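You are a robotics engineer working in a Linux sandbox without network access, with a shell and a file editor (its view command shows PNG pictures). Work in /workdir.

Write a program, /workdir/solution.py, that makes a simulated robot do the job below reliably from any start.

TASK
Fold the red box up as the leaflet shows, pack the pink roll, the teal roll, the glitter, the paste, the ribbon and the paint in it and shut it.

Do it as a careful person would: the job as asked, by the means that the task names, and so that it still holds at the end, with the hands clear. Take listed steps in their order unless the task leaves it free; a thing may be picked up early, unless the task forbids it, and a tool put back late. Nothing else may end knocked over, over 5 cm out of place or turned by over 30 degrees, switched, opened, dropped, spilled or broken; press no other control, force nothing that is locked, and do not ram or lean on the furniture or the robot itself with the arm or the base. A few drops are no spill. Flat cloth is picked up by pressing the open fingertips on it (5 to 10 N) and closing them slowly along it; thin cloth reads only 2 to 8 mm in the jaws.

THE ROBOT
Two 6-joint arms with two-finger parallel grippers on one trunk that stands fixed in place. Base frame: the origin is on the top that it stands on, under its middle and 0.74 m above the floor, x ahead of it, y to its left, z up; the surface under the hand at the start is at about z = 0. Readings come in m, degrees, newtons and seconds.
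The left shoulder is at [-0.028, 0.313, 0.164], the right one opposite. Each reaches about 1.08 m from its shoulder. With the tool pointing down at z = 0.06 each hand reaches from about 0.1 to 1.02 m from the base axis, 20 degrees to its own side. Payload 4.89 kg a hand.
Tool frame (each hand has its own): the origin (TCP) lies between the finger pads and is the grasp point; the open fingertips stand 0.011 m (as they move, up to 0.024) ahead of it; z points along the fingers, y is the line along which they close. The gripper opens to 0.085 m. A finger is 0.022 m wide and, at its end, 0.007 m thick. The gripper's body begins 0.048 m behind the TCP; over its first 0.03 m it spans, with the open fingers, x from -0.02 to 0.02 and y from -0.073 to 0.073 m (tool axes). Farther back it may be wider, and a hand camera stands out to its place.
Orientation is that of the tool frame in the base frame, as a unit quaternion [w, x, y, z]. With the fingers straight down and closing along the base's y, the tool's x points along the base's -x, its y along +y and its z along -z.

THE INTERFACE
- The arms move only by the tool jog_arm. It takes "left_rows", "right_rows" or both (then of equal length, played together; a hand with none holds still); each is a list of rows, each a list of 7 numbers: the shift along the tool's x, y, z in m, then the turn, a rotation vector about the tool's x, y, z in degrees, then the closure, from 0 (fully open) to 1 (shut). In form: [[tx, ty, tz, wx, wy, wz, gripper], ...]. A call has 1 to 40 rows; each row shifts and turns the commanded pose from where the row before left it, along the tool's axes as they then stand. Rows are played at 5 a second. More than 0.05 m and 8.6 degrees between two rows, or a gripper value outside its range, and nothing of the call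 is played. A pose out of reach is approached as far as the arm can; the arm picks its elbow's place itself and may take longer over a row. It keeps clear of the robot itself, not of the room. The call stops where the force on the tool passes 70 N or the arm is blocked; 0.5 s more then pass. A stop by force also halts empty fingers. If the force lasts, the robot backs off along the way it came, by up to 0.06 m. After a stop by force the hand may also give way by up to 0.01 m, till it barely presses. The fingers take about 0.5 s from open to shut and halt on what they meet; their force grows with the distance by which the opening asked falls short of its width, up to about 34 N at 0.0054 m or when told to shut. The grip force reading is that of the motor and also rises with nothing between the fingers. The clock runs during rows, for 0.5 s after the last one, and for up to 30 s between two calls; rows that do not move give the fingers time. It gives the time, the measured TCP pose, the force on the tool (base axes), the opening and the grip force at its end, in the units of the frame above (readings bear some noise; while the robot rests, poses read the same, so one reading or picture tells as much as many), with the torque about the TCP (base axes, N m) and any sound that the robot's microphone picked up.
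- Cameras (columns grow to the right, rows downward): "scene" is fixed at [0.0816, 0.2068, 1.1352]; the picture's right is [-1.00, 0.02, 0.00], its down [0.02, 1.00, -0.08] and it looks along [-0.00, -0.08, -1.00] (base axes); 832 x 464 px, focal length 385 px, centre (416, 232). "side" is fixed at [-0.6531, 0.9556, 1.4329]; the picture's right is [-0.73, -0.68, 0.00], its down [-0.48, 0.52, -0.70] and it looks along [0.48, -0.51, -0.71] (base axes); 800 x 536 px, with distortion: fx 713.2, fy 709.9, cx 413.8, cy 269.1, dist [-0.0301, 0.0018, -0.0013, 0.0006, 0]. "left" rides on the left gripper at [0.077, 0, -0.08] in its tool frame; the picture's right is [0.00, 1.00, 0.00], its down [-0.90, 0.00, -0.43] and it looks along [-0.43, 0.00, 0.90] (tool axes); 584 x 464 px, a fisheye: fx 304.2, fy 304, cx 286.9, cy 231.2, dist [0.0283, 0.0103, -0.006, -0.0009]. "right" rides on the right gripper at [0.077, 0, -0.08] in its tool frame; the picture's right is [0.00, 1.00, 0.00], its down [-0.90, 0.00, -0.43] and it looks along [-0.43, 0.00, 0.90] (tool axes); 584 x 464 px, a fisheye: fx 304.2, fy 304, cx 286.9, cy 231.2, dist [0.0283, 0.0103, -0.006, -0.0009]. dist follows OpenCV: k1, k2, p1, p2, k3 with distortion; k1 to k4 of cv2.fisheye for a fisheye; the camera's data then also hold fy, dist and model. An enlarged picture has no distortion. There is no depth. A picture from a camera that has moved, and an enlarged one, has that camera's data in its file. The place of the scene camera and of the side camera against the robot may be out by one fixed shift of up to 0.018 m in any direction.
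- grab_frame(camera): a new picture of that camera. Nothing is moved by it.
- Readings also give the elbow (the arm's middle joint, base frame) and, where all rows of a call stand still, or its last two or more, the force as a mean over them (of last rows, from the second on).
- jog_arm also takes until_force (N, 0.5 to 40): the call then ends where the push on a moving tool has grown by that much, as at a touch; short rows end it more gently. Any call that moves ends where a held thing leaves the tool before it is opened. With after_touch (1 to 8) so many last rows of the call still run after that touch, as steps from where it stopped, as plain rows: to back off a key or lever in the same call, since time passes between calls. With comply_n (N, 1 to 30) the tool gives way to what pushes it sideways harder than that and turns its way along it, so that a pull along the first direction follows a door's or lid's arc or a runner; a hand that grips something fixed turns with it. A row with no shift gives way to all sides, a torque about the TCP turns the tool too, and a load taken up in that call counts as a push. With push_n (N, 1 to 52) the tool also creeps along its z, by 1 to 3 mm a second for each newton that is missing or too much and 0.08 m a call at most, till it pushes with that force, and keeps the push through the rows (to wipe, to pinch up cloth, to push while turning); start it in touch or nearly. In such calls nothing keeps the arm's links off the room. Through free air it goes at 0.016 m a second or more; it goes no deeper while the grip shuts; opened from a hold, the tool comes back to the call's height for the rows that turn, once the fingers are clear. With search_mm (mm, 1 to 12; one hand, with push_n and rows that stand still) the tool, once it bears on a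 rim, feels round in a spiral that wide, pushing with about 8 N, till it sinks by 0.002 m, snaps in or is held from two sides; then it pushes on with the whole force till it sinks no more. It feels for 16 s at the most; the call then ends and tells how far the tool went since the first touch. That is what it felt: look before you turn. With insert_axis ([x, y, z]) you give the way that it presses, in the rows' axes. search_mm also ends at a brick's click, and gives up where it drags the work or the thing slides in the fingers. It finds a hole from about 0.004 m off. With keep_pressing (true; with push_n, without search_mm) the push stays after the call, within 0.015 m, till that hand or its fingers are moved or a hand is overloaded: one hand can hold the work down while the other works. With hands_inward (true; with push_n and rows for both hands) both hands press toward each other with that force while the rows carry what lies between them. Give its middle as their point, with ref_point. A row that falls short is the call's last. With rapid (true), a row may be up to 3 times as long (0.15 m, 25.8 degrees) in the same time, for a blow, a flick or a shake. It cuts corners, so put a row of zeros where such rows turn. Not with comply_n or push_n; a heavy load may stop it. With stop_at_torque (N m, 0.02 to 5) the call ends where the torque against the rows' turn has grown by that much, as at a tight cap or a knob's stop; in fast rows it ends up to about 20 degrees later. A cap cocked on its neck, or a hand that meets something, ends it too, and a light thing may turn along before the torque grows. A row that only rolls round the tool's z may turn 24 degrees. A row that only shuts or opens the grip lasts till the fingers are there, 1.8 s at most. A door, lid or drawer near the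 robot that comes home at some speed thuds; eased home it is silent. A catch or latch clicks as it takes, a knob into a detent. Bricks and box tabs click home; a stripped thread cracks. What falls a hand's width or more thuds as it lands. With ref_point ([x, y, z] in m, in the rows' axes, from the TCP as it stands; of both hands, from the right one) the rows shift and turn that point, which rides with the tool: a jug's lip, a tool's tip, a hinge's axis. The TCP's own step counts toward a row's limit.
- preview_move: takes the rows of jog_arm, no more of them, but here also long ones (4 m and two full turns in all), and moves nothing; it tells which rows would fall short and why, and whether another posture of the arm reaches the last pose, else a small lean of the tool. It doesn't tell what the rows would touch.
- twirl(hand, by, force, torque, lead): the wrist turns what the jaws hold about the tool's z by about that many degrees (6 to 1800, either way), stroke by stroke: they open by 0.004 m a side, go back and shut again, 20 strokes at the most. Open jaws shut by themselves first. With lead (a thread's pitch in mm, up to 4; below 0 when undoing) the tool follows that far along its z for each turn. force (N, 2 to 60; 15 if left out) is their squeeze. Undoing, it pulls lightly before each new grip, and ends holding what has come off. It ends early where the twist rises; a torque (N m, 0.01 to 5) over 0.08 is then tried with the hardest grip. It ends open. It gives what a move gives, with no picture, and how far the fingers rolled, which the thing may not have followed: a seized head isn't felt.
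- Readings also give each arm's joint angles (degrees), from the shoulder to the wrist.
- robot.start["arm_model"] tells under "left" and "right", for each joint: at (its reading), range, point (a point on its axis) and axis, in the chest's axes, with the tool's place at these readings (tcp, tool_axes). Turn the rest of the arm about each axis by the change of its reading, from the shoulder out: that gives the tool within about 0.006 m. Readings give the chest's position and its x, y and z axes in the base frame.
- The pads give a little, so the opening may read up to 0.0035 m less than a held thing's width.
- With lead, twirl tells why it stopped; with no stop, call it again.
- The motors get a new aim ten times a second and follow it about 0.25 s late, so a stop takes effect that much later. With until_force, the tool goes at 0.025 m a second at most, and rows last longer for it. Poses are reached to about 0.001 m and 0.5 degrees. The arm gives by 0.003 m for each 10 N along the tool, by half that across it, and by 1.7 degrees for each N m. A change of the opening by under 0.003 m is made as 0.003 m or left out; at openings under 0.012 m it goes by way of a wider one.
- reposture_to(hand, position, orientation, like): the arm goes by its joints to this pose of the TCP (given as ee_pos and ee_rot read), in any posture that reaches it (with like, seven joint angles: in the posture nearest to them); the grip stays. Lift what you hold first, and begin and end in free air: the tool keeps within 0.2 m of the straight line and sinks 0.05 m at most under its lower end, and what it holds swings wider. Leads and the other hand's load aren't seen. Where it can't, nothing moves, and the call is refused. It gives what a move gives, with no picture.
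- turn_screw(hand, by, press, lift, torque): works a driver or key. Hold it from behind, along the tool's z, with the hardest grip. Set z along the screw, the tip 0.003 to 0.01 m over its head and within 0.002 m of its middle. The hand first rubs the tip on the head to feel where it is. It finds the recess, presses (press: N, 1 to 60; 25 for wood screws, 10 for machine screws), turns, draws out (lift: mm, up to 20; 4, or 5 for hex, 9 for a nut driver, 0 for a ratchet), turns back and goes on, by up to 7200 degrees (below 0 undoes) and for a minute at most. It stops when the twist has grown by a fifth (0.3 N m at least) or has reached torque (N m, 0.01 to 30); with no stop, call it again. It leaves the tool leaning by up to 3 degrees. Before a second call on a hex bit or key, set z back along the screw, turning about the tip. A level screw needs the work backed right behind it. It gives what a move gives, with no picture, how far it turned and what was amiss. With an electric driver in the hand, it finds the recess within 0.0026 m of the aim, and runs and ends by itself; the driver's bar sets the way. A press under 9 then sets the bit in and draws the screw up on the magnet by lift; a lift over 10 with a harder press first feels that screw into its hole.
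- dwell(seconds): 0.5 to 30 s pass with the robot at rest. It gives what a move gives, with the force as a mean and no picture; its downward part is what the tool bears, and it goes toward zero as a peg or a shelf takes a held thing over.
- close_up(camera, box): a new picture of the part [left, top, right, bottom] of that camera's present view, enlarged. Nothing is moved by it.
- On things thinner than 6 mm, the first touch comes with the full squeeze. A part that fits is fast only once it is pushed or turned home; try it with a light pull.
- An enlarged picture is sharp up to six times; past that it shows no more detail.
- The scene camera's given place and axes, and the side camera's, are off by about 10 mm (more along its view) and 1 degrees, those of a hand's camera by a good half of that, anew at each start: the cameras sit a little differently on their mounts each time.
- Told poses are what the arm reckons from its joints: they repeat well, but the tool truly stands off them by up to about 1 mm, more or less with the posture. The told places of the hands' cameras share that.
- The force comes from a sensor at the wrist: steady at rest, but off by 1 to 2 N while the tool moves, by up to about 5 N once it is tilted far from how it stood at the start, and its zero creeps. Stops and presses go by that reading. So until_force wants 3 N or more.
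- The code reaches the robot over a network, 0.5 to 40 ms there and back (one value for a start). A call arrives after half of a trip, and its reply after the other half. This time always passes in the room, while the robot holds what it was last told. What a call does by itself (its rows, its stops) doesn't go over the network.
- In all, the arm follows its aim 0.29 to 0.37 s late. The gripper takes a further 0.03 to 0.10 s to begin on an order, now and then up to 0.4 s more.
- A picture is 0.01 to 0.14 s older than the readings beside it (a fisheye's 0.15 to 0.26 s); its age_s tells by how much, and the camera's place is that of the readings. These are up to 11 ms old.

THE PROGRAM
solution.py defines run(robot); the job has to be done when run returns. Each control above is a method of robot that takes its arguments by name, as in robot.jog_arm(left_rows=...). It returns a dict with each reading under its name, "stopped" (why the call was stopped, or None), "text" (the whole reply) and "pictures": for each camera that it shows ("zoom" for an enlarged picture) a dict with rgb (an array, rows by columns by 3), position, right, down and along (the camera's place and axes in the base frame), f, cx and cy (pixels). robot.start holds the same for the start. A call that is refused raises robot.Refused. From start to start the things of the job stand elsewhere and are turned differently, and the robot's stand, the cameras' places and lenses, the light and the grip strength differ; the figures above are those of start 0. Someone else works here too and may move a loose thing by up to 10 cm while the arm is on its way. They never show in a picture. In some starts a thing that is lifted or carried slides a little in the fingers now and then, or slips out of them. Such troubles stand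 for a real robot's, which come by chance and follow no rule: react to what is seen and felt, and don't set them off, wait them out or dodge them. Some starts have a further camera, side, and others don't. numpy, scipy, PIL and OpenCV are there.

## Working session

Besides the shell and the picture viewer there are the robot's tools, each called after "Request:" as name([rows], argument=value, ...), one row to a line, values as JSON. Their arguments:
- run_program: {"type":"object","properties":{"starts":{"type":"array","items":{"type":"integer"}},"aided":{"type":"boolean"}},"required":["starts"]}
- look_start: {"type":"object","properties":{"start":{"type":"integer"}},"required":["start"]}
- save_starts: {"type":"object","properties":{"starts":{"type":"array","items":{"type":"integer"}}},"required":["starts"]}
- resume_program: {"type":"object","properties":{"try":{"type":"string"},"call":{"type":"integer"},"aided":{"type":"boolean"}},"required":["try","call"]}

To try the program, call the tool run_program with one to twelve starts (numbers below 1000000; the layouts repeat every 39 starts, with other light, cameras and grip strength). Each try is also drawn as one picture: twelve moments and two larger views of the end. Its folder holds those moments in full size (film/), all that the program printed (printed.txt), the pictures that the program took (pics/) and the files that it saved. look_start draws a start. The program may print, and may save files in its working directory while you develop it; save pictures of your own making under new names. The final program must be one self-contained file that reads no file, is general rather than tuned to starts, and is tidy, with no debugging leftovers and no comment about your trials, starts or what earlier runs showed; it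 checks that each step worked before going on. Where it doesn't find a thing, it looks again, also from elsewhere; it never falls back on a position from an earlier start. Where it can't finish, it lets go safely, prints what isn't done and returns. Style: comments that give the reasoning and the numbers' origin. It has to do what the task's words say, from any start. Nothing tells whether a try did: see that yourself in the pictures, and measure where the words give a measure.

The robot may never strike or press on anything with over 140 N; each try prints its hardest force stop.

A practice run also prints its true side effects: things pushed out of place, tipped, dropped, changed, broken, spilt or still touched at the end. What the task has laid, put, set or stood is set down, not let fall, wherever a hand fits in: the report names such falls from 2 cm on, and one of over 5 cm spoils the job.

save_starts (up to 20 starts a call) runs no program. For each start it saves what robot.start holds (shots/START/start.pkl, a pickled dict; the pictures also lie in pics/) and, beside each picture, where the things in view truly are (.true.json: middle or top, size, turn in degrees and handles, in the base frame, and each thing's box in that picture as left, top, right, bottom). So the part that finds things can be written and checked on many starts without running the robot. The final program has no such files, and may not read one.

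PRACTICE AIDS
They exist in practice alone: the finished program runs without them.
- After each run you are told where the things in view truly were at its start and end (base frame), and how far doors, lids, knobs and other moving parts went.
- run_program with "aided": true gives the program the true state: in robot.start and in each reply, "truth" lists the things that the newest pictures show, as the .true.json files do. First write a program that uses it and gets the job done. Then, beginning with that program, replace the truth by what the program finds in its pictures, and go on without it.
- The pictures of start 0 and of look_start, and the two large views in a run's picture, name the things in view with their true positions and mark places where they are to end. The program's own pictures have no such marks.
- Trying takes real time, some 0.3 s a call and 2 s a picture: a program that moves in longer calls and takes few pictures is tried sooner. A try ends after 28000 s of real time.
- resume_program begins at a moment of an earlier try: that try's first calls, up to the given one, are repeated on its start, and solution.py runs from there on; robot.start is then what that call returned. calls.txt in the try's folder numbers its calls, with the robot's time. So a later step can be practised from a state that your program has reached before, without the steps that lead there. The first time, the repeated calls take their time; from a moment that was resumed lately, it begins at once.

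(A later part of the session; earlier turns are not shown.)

```bash
cd /workdir && cat runs/032_start9/log.txt | cut -c1-230
```

```text
#1 5s survey:515 l(70.0 -29.4 230.3) F(0.7 0.9 0.1) w85.0 | r(250.0 -310.5 216.6) F(-0.4 0.0 -0.5) w0.0 left_ee_pos: [0.27, 0.0206, 0.2402] / left_ee_rot: [-0.002, -0.574, 0.819, 0.0] / left_wrist_force: [0.7, 0.9, 0.1] / le 
  #2 LOOK survey:518 ok 276 186.7 57.5 -0.2 [180 64 0] 
#3 10s drag:531 l(24.2 -50.2 104.5) F(1.2 0.6 0.0) w0.0 | r(224.9 -50.5 105.8) F(-0.7 -0.3 -0.1) w0.0 left_ee_pos: [0.2107, 0.0072, 0.1282] / left_ee_rot: [-0.001, 0.501, 0.865, 0.0] / left_wrist_force: [1.2, 0.6, 0.0] / l 
  #5 LOOK drag:532 ok 688 179.6 62.8 -0.3 [180 64 0] 
#6 13s press:547 l(24.3 -50.3 3.2) F(-1.9 4.7 14.3) w0.0 | r(224.4 -50.6 4.8) F(-3.8 -2.2 15.7) w0.0 left_ee_pos: [0.2037, 0.0125, 0.0269] / left_ee_rot: [0.0, 0.501, 0.865, -0.001] / left_wrist_force: [-1.9, 4.7, 14.3] / 
#7 17s drag:539 l(114.5 -64.2 3.2) F(-4.8 1.9 14.5) w0.0 | r(311.7 -95.6 5.1) F(-5.7 5.0 13.2) w0.0 left_ee_pos: [0.2939, -0.0017, 0.0269] / left_ee_rot: [0.001, 0.574, 0.819, -0.004] / left_wrist_force: [-4.8, 1.9, 14.5 
#8 19s drag:540 l(115.2 -63.1 107.9) F(0.8 0.6 -0.2) w0.0 | r(312.2 -97.0 109.1) F(-0.1 0.6 -0.6) w0.0 left_ee_pos: [0.2945, -0.0007, 0.1316] / left_ee_rot: [0.001, 0.574, 0.819, -0.002] / left_wrist_force: [0.8, 0.6, -0.2] 
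  #10 LOOK drag:542 ok 447 273.8 49.1 -8.4 [274 50 -8] 
#11 24s fold_side:607 l(-58.7 152.2 109.4) F(0.9 0.3 0.3) w0.0 | r(44.6 -20.8 111.0) F(-1.3 -0.5 -0.2) w0.0 left_ee_pos: [0.238, 0.2077, 0.1331] / left_ee_rot: [0.008, -0.653, 0.757, 0.01] / left_wrist_force: [0.9, 0.2, 0.3] / l 
  #13 LOOK fold_side:607 ok 288 274.6 50.6 -8.4 [274 50 -8] 
#14 27s press:547 l(-59.1 151.4 5.1) F(0.5 0.7 0.0) w0.0 | r(45.1 -20.4 7.0) F(-6.1 -5.5 24.4) w0.0 left_ee_pos: [0.2381, 0.2084, 0.0288] / left_ee_rot: [0.008, -0.653, 0.757, 0.01] / left_wrist_force: [0.6, 0.6, 0.0] /  
#15 29s swing_up:587 l(-58.9 151.2 0.8) F(-2.1 2.0 9.9) w0.0 | r(45.1 -20.4 7.0) F(-6.1 -5.5 24.6) w0.0 left_ee_pos: [0.2383, 0.2081, 0.0245] / left_ee_rot: [0.008, -0.653, 0.757, 0.01] / left_wrist_force: [-1.8, 2.3, 9.9] / 
#16 31s swing_up:594 l(-58.9 148.0 1.1) F(-0.4 4.9 3.7) w0.0 | r(45.2 -20.4 7.0) F(-6.0 -5.5 24.3) w0.0 left_ee_pos: [0.2378, 0.2049, 0.0248] / left_ee_rot: [0.009, -0.653, 0.757, 0.011] / left_wrist_force: [0.3, 4.9, 3.7] / 
#17 32s swing_up:599 l(-59.1 147.8 1.1) F(0.4 8.8 4.2) w0.0 | r(45.4 -20.4 7.0) F(-5.2 -5.7 24.3) w0.0 left_ee_pos: [0.2376, 0.2046, 0.0248] / left_ee_rot: [0.011, -0.653, 0.757, 0.012] / left_wrist_force: [1.7, 8.6, 4.2] / 
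#18 34s swing_up:599 l(-59.1 147.4 0.9) F(-2.2 11.1 4.9) w0.0 | r(45.6 -20.4 7.0) F(-4.6 -5.7 24.3) w0.0 left_ee_pos: [0.2376, 0.2042, 0.0246] / left_ee_rot: [0.011, -0.653, 0.757, 0.014] / left_wrist_force: [-0.6, 11.3, 4.9] 
#19 36s swing_up:600 l(-58.9 126.0 40.6) F(-1.1 8.7 4.9) w0.0 | r(46.2 -20.8 6.7) F(-1.9 -5.8 23.6) w0.0 left_ee_pos: [0.2346, 0.1831, 0.0643] / left_ee_rot: [0.01, -0.653, 0.757, 0.012] / left_wrist_force: [0.2, 8.8, 4.9] /  
#20 39s fold_side:613 l(-58.1 69.8 28.4) F(2.9 6.3 3.7) w0.0 | r(46.3 -20.7 6.7) F(-1.9 -5.8 23.6) w0.0 left_ee_pos: [0.2271, 0.1274, 0.0521] / left_ee_rot: [0.011, -0.653, 0.757, 0.01] / left_wrist_force: [3.8, 5.8, 3.7] /  
#21 44s fold_side:614 l(-58.2 69.5 28.2) F(2.8 5.4 3.0) w0.0 | r(46.2 -20.8 6.7) F(-1.8 -5.7 23.3) w0.0 left_ee_pos: [0.227, 0.1271, 0.0519] / left_ee_rot: [0.01, -0.653, 0.757, 0.01] / left_wrist_force: [3.5, 4.9, 3.0] / le 
#22 47s fold_side:615 l(-58.7 122.0 104.1) F(0.7 1.0 -0.3) w0.0 | r(46.2 -20.7 6.7) F(-1.6 -5.6 23.3) w0.0 left_ee_pos: [0.2342, 0.1792, 0.1278] / left_ee_rot: [0.009, -0.653, 0.757, 0.01] / left_wrist_force: [0.8, 0.9, -0.3] / 
  #23 LOOK fold_side:616 ok 78 274.5 48.9 -7.5 [274 49 -8] Ls=77[78]
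#24 49s fold_side:617 l(-57.1 124.3 104.1) F(0.9 0.7 -0.4) w0.0 | r(44.1 -20.2 109.0) F(-1.1 -0.4 -0.5) w0.0 left_ee_pos: [0.2342, 0.179, 0.1278] / left_ee_rot: [0.008, -0.653, 0.757, 0.01] / left_wrist_force: [1.0, 0.6, -0.4] /  
#25 53s fold_side:607 l(-45.8 18.8 109.9) F(0.9 1.2 -0.1) w0.0 | r(51.7 -152.9 109.4) F(0.4 0.3 -0.9) w0.0 left_ee_pos: [0.2243, 0.0773, 0.1321] / left_ee_rot: [0.173, 0.314, 0.933, -0.028] / left_wrist_force: [1.1, 1.1, -0.1]  
  #27 LOOK fold_side:607 ok 347 273.4 48.1 -7.5 [274 49 -8] Ls=77[78]
#28 56s press:547 l(-45.0 18.5 6.8) F(-2.4 6.0 26.5) w0.0 | r(51.5 -153.2 4.8) F(0.1 0.2 -0.5) w0.0 left_ee_pos: [0.2239, 0.0762, 0.029] / left_ee_rot: [0.176, 0.314, 0.933, -0.028] / left_wrist_force: [-1.6, 6.3, 26.5]  
#29 58s swing_up:587 l(-44.8 18.4 6.8) F(-2.1 6.1 26.2) w0.0 | r(51.7 -153.1 0.5) F(-1.8 -1.4 9.4) w0.0 left_ee_pos: [0.224, 0.0761, 0.029] / left_ee_rot: [0.176, 0.314, 0.933, -0.028] / left_wrist_force: [-1.3, 6.3, 26.2] / 
#30 60s swing_up:594 l(-44.8 18.4 6.8) F(-2.1 5.6 26.4) w0.0 | r(51.8 -148.6 0.9) F(-1.1 -2.0 3.4) w0.0 left_ee_pos: [0.224, 0.0761, 0.029] / left_ee_rot: [0.176, 0.314, 0.933, -0.028] / left_wrist_force: [-1.3, 5.8, 26.4] / 
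#31 61s swing_up:599 l(-44.8 18.3 6.8) F(-2.0 5.3 25.8) w0.0 | r(52.1 -147.3 0.9) F(0.4 -2.3 3.4) w0.0 left_ee_pos: [0.224, 0.076, 0.029] / left_ee_rot: [0.176, 0.314, 0.933, -0.028] / left_wrist_force: [-1.3, 5.5, 25.8] /  
#32 62s swing_up:599 l(-44.8 18.3 6.8) F(-2.4 5.3 26.4) w0.0 | r(52.0 -147.0 0.9) F(0.5 -6.3 4.3) w0.0 left_ee_pos: [0.224, 0.076, 0.029] / left_ee_rot: [0.176, 0.314, 0.933, -0.028] / left_wrist_force: [-1.7, 5.6, 26.4] /  
#33 64s swing_up:599 l(-44.8 18.3 6.8) F(-2.1 5.6 26.4) w0.0 | r(52.1 -146.9 0.9) F(-0.2 -8.6 5.1) w0.0 left_ee_pos: [0.224, 0.076, 0.029] / left_ee_rot: [0.176, 0.314, 0.933, -0.028] / left_wrist_force: [-1.3, 5.8, 26.4] /  
#34 65s swing_up:599 l(-44.8 18.4 6.8) F(-2.4 5.5 26.4) w0.0 | r(52.0 -147.0 0.9) F(2.4 -10.9 4.7) w0.0 left_ee_pos: [0.224, 0.0761, 0.029] / left_ee_rot: [0.176, 0.314, 0.933, -0.028] / left_wrist_force: [-1.7, 5.8, 26.4] / 
#35 68s swing_up:600 l(-44.7 18.6 6.8) F(-1.7 6.2 26.4) w0.0 | r(52.5 -125.0 41.0) F(1.3 -7.2 5.0) w0.0 left_ee_pos: [0.2242, 0.0763, 0.029] / left_ee_rot: [0.176, 0.314, 0.933, -0.028] / left_wrist_force: [-0.9, 6.4, 26.4]  
#36 71s fold_side:613 l(-44.7 18.5 6.8) F(-1.2 6.2 26.3) w0.0 | r(51.8 -70.9 28.4) F(-0.8 -2.0 5.2) w0.0 left_ee_pos: [0.2242, 0.0762, 0.029] / left_ee_rot: [0.176, 0.314, 0.933, -0.028] / left_wrist_force: [-0.4, 6.3, 26.3]  
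#37 75s fold_side:614 l(-44.6 18.4 6.8) F(-1.4 6.0 25.9) w0.0 | r(52.0 -70.7 28.2) F(-0.6 -1.8 4.6) w0.0 left_ee_pos: [0.2243, 0.0761, 0.029] / left_ee_rot: [0.176, 0.314, 0.933, -0.028] / left_wrist_force: [-0.6, 6.1, 25.9]  
#38 78s fold_side:615 l(-44.6 18.4 6.8) F(-1.0 6.0 26.1) w0.0 | r(51.7 -123.0 104.8) F(-0.1 0.5 0.0) w0.0 left_ee_pos: [0.2243, 0.0761, 0.029] / left_ee_rot: [0.176, 0.314, 0.933, -0.028] / left_wrist_force: [-0.2, 6.1, 26.1]  
  #39 LOOK fold_side:616 ok 105 273.7 48.6 -7.2 [275 49 -7] Ls=76[78] Rs=77[78]
#40 80s fold_side:617 l(-45.1 18.6 107.8) F(1.1 1.6 0.2) w0.0 | r(50.8 -123.5 104.6) F(-0.3 0.5 0.4) w0.0 left_ee_pos: [0.224, 0.0766, 0.13] / left_ee_rot: [0.173, 0.314, 0.933, -0.029] / left_wrist_force: [1.3, 1.4, 0.2] / le 
#41 84s fold_ear:633 l(-104.6 116.3 117.8) F(-0.5 0.5 -0.3) w0.0 | r(54.4 -15.4 110.9) F(-1.5 -0.9 -0.6) w0.0 left_ee_pos: [0.1893, 0.1765, 0.141] / left_ee_rot: [-0.078, 0.744, 0.66, -0.07] / left_wrist_force: [-0.4, 0.6, -0.3] /
  #43 LOOK fold_ear:633 ok 256 275.1 48.5 -7.2 [275 49 -7] Ls=76[78] Rs=79[78]
#44 87s press:547 l(-104.8 116.3 13.3) F(-0.3 0.5 0.6) w0.0 | r(55.6 -15.0 6.7) F(-6.3 -4.4 23.0) w0.0 left_ee_pos: [0.1905, 0.1764, 0.0365] / left_ee_rot: [-0.078, 0.744, 0.66, -0.07] / left_wrist_force: [-0.2, 0.5, 0.6] / 
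#45 91s fold_ear:634 l(-49.4 56.0 29.3) F(-0.8 0.7 0.0) w0.0 | r(56.0 -14.8 6.7) F(-5.6 -3.9 22.4) w0.0 left_ee_pos: [0.2331, 0.1103, 0.053] / left_ee_rot: [0.0, 0.748, 0.664, -0.002] / left_wrist_force: [-0.7, 0.8, 0.0] / l 
#46 95s fold_ear:635 l(-49.5 56.1 29.2) F(-0.7 0.8 -0.1) w0.0 | r(56.2 -14.6 6.7) F(-4.9 -3.3 22.3) w0.0 left_ee_pos: [0.233, 0.1104, 0.0529] / left_ee_rot: [0.0, 0.748, 0.664, -0.002] / left_wrist_force: [-0.6, 0.9, -0.1] /  
#47 97s fold_ear:636 l(-106.4 70.5 120.0) F(-0.2 1.0 -0.4) w0.0 | r(56.3 -14.5 6.7) F(-4.6 -3.2 22.1) w0.0 left_ee_pos: [0.1796, 0.1316, 0.1436] / left_ee_rot: [-0.019, 0.748, 0.664, -0.018] / left_wrist_force: [-0.1, 1.0, -0.4 
  #48 LOOK fold_ear:637 ok 62 275.7 48.9 -7.3 [276 50 -7] Ls=76[74] Rs=76[77] Lf=0[77]
#49 99s fold_ear:638 l(-107.1 69.6 120.1) F(0.1 0.5 -0.4) w0.0 | r(54.0 -15.8 108.2) F(-0.7 -0.1 -0.4) w0.0 left_ee_pos: [0.1797, 0.1314, 0.1437] / left_ee_rot: [-0.02, 0.747, 0.664, -0.019] / left_wrist_force: [0.2, 0.5, -0.4]  
#50 101s fold_ear:633 l(-104.0 -118.8 118.0) F(-0.6 1.4 0.3) w0.0 | r(54.6 14.2 110.7) F(-0.8 -0.4 -0.3) w0.0 left_ee_pos: [0.1623, -0.0563, 0.1412] / left_ee_rot: [-0.078, 0.746, 0.658, -0.069] / left_wrist_force: [-0.4, 1.5, 0.3
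  #52 LOOK fold_ear:633 ok 174 275.9 49.7 -6.8 [275 50 -7] Ls=71[74] Rs=76[77] Lf=0[77]
#53 104s press:547 l(-104.1 -118.6 13.8) F(-0.3 1.1 -0.3) w0.0 | r(55.5 15.0 6.7) F(-7.0 -5.5 26.2) w0.0 left_ee_pos: [0.1634, -0.0564, 0.037] / left_ee_rot: [-0.079, 0.743, 0.661, -0.069] / left_wrist_force: [-0.2, 1.1, -0.3 
#54 108s fold_ear:634 l(-49.7 -58.2 28.7) F(-0.7 0.9 0.2) w0.0 | r(56.5 15.7 6.9) F(-4.4 -2.9 24.8) w0.0 left_ee_pos: [0.2197, -0.0022, 0.0524] / left_ee_rot: [0.0, 0.748, 0.664, 0.0] / left_wrist_force: [-0.6, 1.0, 0.2] / le 
#55 112s fold_ear:635 l(-49.7 -58.1 28.8) F(-0.8 0.8 0.3) w0.0 | r(56.5 15.8 6.9) F(-4.1 -3.0 24.7) w0.0 left_ee_pos: [0.2196, -0.0021, 0.0525] / left_ee_rot: [0.001, 0.748, 0.664, 0.001] / left_wrist_force: [-0.7, 0.9, 0.3]  
#56 114s fold_ear:636 l(-105.4 -72.4 119.5) F(0.3 0.3 0.2) w0.0 | r(56.6 15.8 6.9) F(-4.0 -2.8 24.5) w0.0 left_ee_pos: [0.1638, -0.0099, 0.1432] / left_ee_rot: [-0.018, 0.748, 0.664, -0.016] / left_wrist_force: [0.3, 0.3, 0.2] 
  #57 LOOK fold_ear:637 ok 80 276.5 49.9 -7.4 [277 51 -7] Ls=71[74] Rs=71[72] Rf=97[79] Lf=0[76]
#58 116s fold_ear:638 l(-105.1 -73.8 119.4) F(0.1 0.2 0.2) w0.0 | r(54.2 15.0 108.4) F(-1.0 0.2 -0.9) w0.0 left_ee_pos: [0.1639, -0.01, 0.1431] / left_ee_rot: [-0.018, 0.748, 0.664, -0.016] / left_wrist_force: [0.1, 0.2, 0.2] / 
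#59 120s fold_ear:633 l(-25.8 13.7 109.2) F(1.1 1.0 0.0) w0.0 | r(104.4 -120.3 114.1) F(-0.1 0.6 -0.1) w0.0 left_ee_pos: [0.2455, 0.0704, 0.1315] / left_ee_rot: [0.171, 0.313, 0.934, -0.026] / left_wrist_force: [1.2, 0.9, 0.0] / 
  #61 LOOK fold_ear:633 ok 258 275.6 49.8 -7.3 [276 51 -7] Ls=73[74] Rs=70[72] Rf=94[79] Lf=0[76]
#62 123s press:547 l(-25.4 14.5 6.5) F(-3.1 4.8 28.9) w0.0 | r(104.5 -119.8 9.5) F(-0.7 -0.6 0.0) w0.0 left_ee_pos: [0.2449, 0.0711, 0.0287] / left_ee_rot: [0.174, 0.313, 0.933, -0.026] / left_wrist_force: [-2.5, 5.2, 28.9] 
#63 125s press:554 l(-25.4 14.4 6.6) F(-2.1 3.7 20.9) w0.0 | r(104.5 -119.8 9.4) F(-0.9 -0.3 -0.1) w0.0 left_ee_pos: [0.2449, 0.071, 0.0288] / left_ee_rot: [0.173, 0.313, 0.934, -0.025] / left_wrist_force: [-1.6, 3.9, 20.9]  
#64 129s fold_ear:634 l(-25.3 14.5 6.6) F(-1.8 3.5 21.0) w0.0 | r(49.2 -60.1 30.5) F(1.1 0.3 0.6) w0.0 left_ee_pos: [0.245, 0.071, 0.0288] / left_ee_rot: [0.173, 0.313, 0.934, -0.025] / left_wrist_force: [-1.3, 3.7, 21.0] / 
#65 132s fold_ear:635 l(-25.3 14.4 6.6) F(-1.9 3.2 20.9) w0.0 | r(49.3 -60.3 30.3) F(1.0 0.1 0.1) w0.0 left_ee_pos: [0.245, 0.0709, 0.0288] / left_ee_rot: [0.173, 0.313, 0.934, -0.025] / left_wrist_force: [-1.5, 3.4, 20.9]  
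#66 135s fold_ear:636 l(-25.3 14.4 6.6) F(-1.4 3.3 20.9) w0.0 | r(106.2 -74.8 120.3) F(-0.8 -0.6 -0.6) w0.0 left_ee_pos: [0.245, 0.0709, 0.0288] / left_ee_rot: [0.173, 0.313, 0.934, -0.025] / left_wrist_force: [-1.0, 3.5, 20.9]  
  #67 LOOK fold_ear:637 ok 123 275.5 50.3 -7.5 [276 51 -7] Ls=72[74] Rs=70[71] Rb=10[81] Rf=105[79] Lf=0[76]
#68 137s fold_ear:638 l(-26.0 14.0 109.1) F(1.3 0.9 -0.3) w0.0 | r(106.6 -74.8 120.2) F(-1.0 -0.4 -0.7) w0.0 left_ee_pos: [0.2443, 0.0713, 0.1313] / left_ee_rot: [0.172, 0.313, 0.934, -0.026] / left_wrist_force: [1.4, 0.7, -0.3]  
#69 139s fold_ear:633 l(-26.1 -16.0 109.0) F(1.0 0.5 0.2) w0.0 | r(103.7 119.2 115.3) F(0.1 -0.5 0.3) w0.0 left_ee_pos: [0.2403, 0.0416, 0.1313] / left_ee_rot: [0.171, 0.313, 0.934, -0.026] / left_wrist_force: [1.1, 0.4, 0.2] / 
  #71 LOOK fold_ear:633 ok 244 275.2 49.7 -7.3 [276 51 -7] Ls=72[74] Rs=70[71] Rb=10[81] Rf=106[79] Lf=0[76]
#72 142s press:547 l(-25.2 -15.9 6.9) F(-1.6 5.0 25.5) w0.0 | r(104.3 119.0 11.1) F(-0.0 0.3 1.0) w0.0 left_ee_pos: [0.2409, 0.0408, 0.0291] / left_ee_rot: [0.174, 0.313, 0.934, -0.026] / left_wrist_force: [-0.9, 5.2, 25.5] 
#73 146s fold_ear:634 l(-25.1 -16.0 6.9) F(-1.7 5.0 25.6) w0.0 | r(49.5 59.2 31.0) F(0.6 -0.9 0.0) w0.0 left_ee_pos: [0.241, 0.0407, 0.0291] / left_ee_rot: [0.174, 0.313, 0.934, -0.026] / left_wrist_force: [-1.0, 5.2, 25.6]  
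#74 150s fold_ear:635 l(-25.1 -16.0 6.9) F(-1.4 4.6 25.6) w0.0 | r(49.4 59.2 30.9) F(0.2 -0.9 0.0) w0.0 left_ee_pos: [0.241, 0.0407, 0.0291] / left_ee_rot: [0.174, 0.313, 0.934, -0.026] / left_wrist_force: [-0.8, 4.7, 25.6]  
#75 152s fold_ear:636 l(-25.1 -16.1 6.9) F(-1.3 4.7 25.3) w0.0 | r(106.0 73.1 120.9) F(0.5 0.4 -0.3) w0.0 left_ee_pos: [0.241, 0.0406, 0.0291] / left_ee_rot: [0.174, 0.313, 0.934, -0.026] / left_wrist_force: [-0.7, 4.8, 25.3]  
  #76 LOOK fold_ear:637 ok 117 275.5 50.6 -7.5 [277 50 -7] Ls=72[73] Rs=69[71] Rb=10[81] Lb=93[79] Rf=106[79] Lf=0[76]
#77 154s fold_ear:638 l(-25.5 -16.7 107.4) F(1.9 1.3 -0.6) w0.0 | r(105.5 72.6 120.8) F(0.4 0.5 -0.3) w0.0 left_ee_pos: [0.2409, 0.0411, 0.1297] / left_ee_rot: [0.171, 0.313, 0.934, -0.026] / left_wrist_force: [2.0, 1.0, -0.6]  
#78 159s raise_front:645 l(-193.9 29.5 109.1) F(0.6 0.3 0.0) w0.0 | r(35.5 24.4 111.2) F(-0.2 -0.3 -0.1) w0.0 left_ee_pos: [0.0877, 0.1052, 0.1328] / left_ee_rot: [0.001, 0.998, -0.066, -0.012] / left_wrist_force: [0.6, 0.2, 0.0] 
  #80 LOOK raise_front:645 ok 137 276.5 51.2 -7.1 [276 50 -7] Ls=72[73] Rs=70[71] Rb=9[81] Lb=90[79] Rf=94 Lf=0[76]
#81 162s press:547 l(-193.9 29.5 4.6) F(0.8 0.4 0.3) w0.0 | r(35.4 24.5 6.8) F(-5.2 -4.9 24.0) w0.0 left_ee_pos: [0.0884, 0.1044, 0.0283] / left_ee_rot: [-0.002, 0.998, -0.061, -0.014] / left_wrist_force: [0.8, 0.3, 0.3] 
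#82 164s swing_up:587 l(-193.3 29.0 0.8) F(-2.5 2.7 10.0) w0.0 | r(35.4 24.5 6.8) F(-5.2 -4.7 24.6) w0.0 left_ee_pos: [0.0889, 0.1038, 0.0245] / left_ee_rot: [-0.002, 0.998, -0.061, -0.013] / left_wrist_force: [-2.1, 3.0, 10. 
#83 166s swing_up:594 l(-191.3 28.9 1.1) F(-7.4 1.7 5.0) w0.0 | r(35.8 24.7 6.7) F(-4.5 -4.4 24.6) w0.0 left_ee_pos: [0.091, 0.1036, 0.0248] / left_ee_rot: [0.0, 0.998, -0.061, -0.016] / left_wrist_force: [-7.1, 2.6, 5.0] /  
#84 167s swing_up:599 l(-191.1 28.9 1.1) F(-7.3 1.7 5.3) w0.0 | r(35.9 24.8 6.7) F(-4.0 -3.9 24.1) w0.0 left_ee_pos: [0.0912, 0.1035, 0.0248] / left_ee_rot: [0.0, 0.998, -0.061, -0.016] / left_wrist_force: [-7.0, 2.6, 5.3] / 
#85 169s swing_up:599 l(-190.8 28.8 1.1) F(-6.8 1.6 4.9) w0.0 | r(36.2 24.5 6.8) F(-3.5 -3.8 24.0) w0.0 left_ee_pos: [0.0914, 0.1034, 0.0248] / left_ee_rot: [0.0, 0.998, -0.061, -0.015] / left_wrist_force: [-6.6, 2.4, 4.9] / 
#86 170s swing_up:599 l(-190.5 29.3 1.1) F(-8.7 -0.3 4.9) w0.0 | r(36.4 24.6 6.8) F(-2.9 -3.4 23.8) w0.0 left_ee_pos: [0.0918, 0.1039, 0.0248] / left_ee_rot: [0.001, 0.998, -0.062, -0.016] / left_wrist_force: [-8.7, 0.8, 4.9] 
#87 172s swing_up:600 l(-176.6 29.7 35.5) F(-9.7 2.2 3.3) w0.0 | r(38.2 25.1 6.8) F(1.8 -2.7 22.6) w0.0 left_ee_pos: [0.1057, 0.1025, 0.0592] / left_ee_rot: [-0.001, 0.998, -0.061, -0.017] / left_wrist_force: [-9.4, 3.4, 3.3 
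#88 176s raise_front:647 l(-176.3 29.5 35.8) F(-8.6 1.8 2.5) w0.0 | r(38.4 25.1 6.8) F(2.1 -2.7 22.5) w0.0 left_ee_pos: [0.106, 0.1022, 0.0595] / left_ee_rot: [-0.001, 0.998, -0.061, -0.017] / left_wrist_force: [-8.3, 2.9, 2.5] 
#89 178s raise_front:648 l(-193.7 29.1 59.2) F(-1.0 1.0 -0.2) w0.0 | r(38.4 25.1 6.8) F(2.6 -2.7 22.5) w0.0 left_ee_pos: [0.0885, 0.1041, 0.0829] / left_ee_rot: [0.0, 0.998, -0.061, -0.012] / left_wrist_force: [-0.9, 1.1, -0.2]  
  #90 LOOK raise_front:650 ok 50 279.4 51.4 -6.7 [280 51 -7] Ls=72[73] Rs=73[71] Rb=9[81] Lb=90[79] Rf=94 Lf=0[76] T=13[8] I=1[6]
#91 185s raise_front:659 l(-75.5 29.4 75.0) F(-2.2 -0.1 2.1) w0.0 | r(35.8 24.4 6.8) F(2.2 -2.1 22.4) w0.0 left_ee_pos: [0.2084, 0.0893, 0.0987] / left_ee_rot: [-0.001, 0.998, -0.058, -0.013] / left_wrist_force: [-2.2, 0.2, 2.1 
#92 187s raise_front:661 l(-75.7 29.6 74.8) F(-1.7 0.0 1.8) w0.0 | r(35.8 24.4 6.8) F(2.3 -2.2 22.3) w0.0 left_ee_pos: [0.2083, 0.0895, 0.0985] / left_ee_rot: [-0.001, 0.998, -0.058, -0.013] / left_wrist_force: [-1.7, 0.2, 1.8 
#93 190s raise_front:662 l(-153.4 29.8 118.3) F(0.1 0.1 -0.1) w0.0 | r(35.8 24.5 6.8) F(2.2 -2.2 22.2) w0.0 left_ee_pos: [0.1311, 0.0988, 0.142] / left_ee_rot: [-0.001, 0.998, -0.057, -0.013] / left_wrist_force: [0.1, 0.1, -0.1] 
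  #94 LOOK raise_front:663 ok 66 278.7 50.5 -7.2 [280 51 -7] Ls=71[72] Rs=69[71] Rb=9[81] Lb=90[79] Rf=94 Lf=0[77] F=51 T=-17[11] I=30[8]
#95 197s roll_front:672 l(-43.4 4.6 56.9) F(-1.9 2.3 7.4) w0.0 | r(36.0 25.8 6.8) F(2.1 -2.1 22.2) w0.0 left_ee_pos: [0.2362, 0.0605, 0.0806] / left_ee_rot: [0.001, 0.749, 0.662, 0.001] / left_wrist_force: [-1.6, 2.5, 7.4] / 
#96 201s roll_front:674 l(-59.2 3.3 26.4) F(1.4 -2.3 7.5) w53.6 | r(35.9 25.8 6.8) F(2.2 -2.2 22.4) w0.0 left_ee_pos: [0.2202, 0.0613, 0.046] / left_ee_rot: [0.005, 0.75, 0.662, 0.003] / left_wrist_force: [1.1, -2.5, 7.5] / l 
#97 205s roll_front:677 l(-66.2 3.8 31.3) F(3.2 -0.2 8.4) w50.4 | r(35.9 25.9 6.8) F(1.7 -2.0 22.1) w0.0 left_ee_pos: [0.2133, 0.0626, 0.0515] / left_ee_rot: [0.005, 0.75, 0.662, 0.003] / left_wrist_force: [3.2, -0.6, 8.4] /  
#98 207s roll_front:680 l(-66.3 3.8 28.8) F(1.9 -1.0 8.0) w56.2 | r(35.9 25.9 6.8) F(1.6 -1.8 22.2) w0.0 left_ee_pos: [0.2132, 0.0627, 0.0478] / left_ee_rot: [0.006, 0.75, 0.662, 0.004] / left_wrist_force: [1.8, -1.2, 8.0] /  
#99 216s roll_front:681 l(-67.6 4.3 65.0) F(-0.8 2.2 1.2) w0.0 | r(35.6 26.0 6.8) F(1.3 -1.5 22.4) w0.0 left_ee_pos: [0.2121, 0.0632, 0.0887] / left_ee_rot: [0.001, 0.75, 0.662, 0.002] / left_wrist_force: [-0.5, 2.3, 1.2] /  
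#100 218s press:547 l(-65.4 4.1 57.0) F(1.6 4.7 29.2) w0.0 | r(35.7 25.9 6.8) F(1.3 -2.0 22.1) w0.0 left_ee_pos: [0.214, 0.0628, 0.0807] / left_ee_rot: [0.005, 0.749, 0.663, 0.005] / left_wrist_force: [2.2, 4.5, 29.2] /  
#101 219s press:554 l(-65.9 4.0 57.0) F(1.3 4.0 22.5) w0.0 | r(35.7 25.9 6.8) F(1.3 -1.6 22.2) w0.0 left_ee_pos: [0.2136, 0.0628, 0.0807] / left_ee_rot: [0.005, 0.749, 0.663, 0.004] / left_wrist_force: [1.8, 3.8, 22.5] / 
#102 221s roll_front:683 l(-67.9 4.3 159.0) F(0.3 0.5 -0.8) w0.0 | r(35.6 26.0 6.8) F(1.2 -1.9 22.0) w0.0 left_ee_pos: [0.2118, 0.0633, 0.1827] / left_ee_rot: [0.001, 0.75, 0.662, 0.001] / left_wrist_force: [0.4, 0.5, -0.8] /  
  #104 LOOK roll_front:686 ok 108 280.0 52.0 -7.6 [279 51 -7] Ls=79[78] Rs=82[77] Rb=10[81] Lb=92[79] Rf=90 Lf=90[83] F=93[58] T=84 I=96[8]
#105 223s roll_front:687 l(-69.0 2.1 158.9) F(-0.0 0.9 -0.7) w0.0 | r(32.3 23.3 108.8) F(-1.1 0.5 -1.2) w0.0 left_ee_pos: [0.2118, 0.0632, 0.1826] / left_ee_rot: [0.001, 0.75, 0.662, 0.001] / left_wrist_force: [0.1, 0.9, -0.7] /  
```

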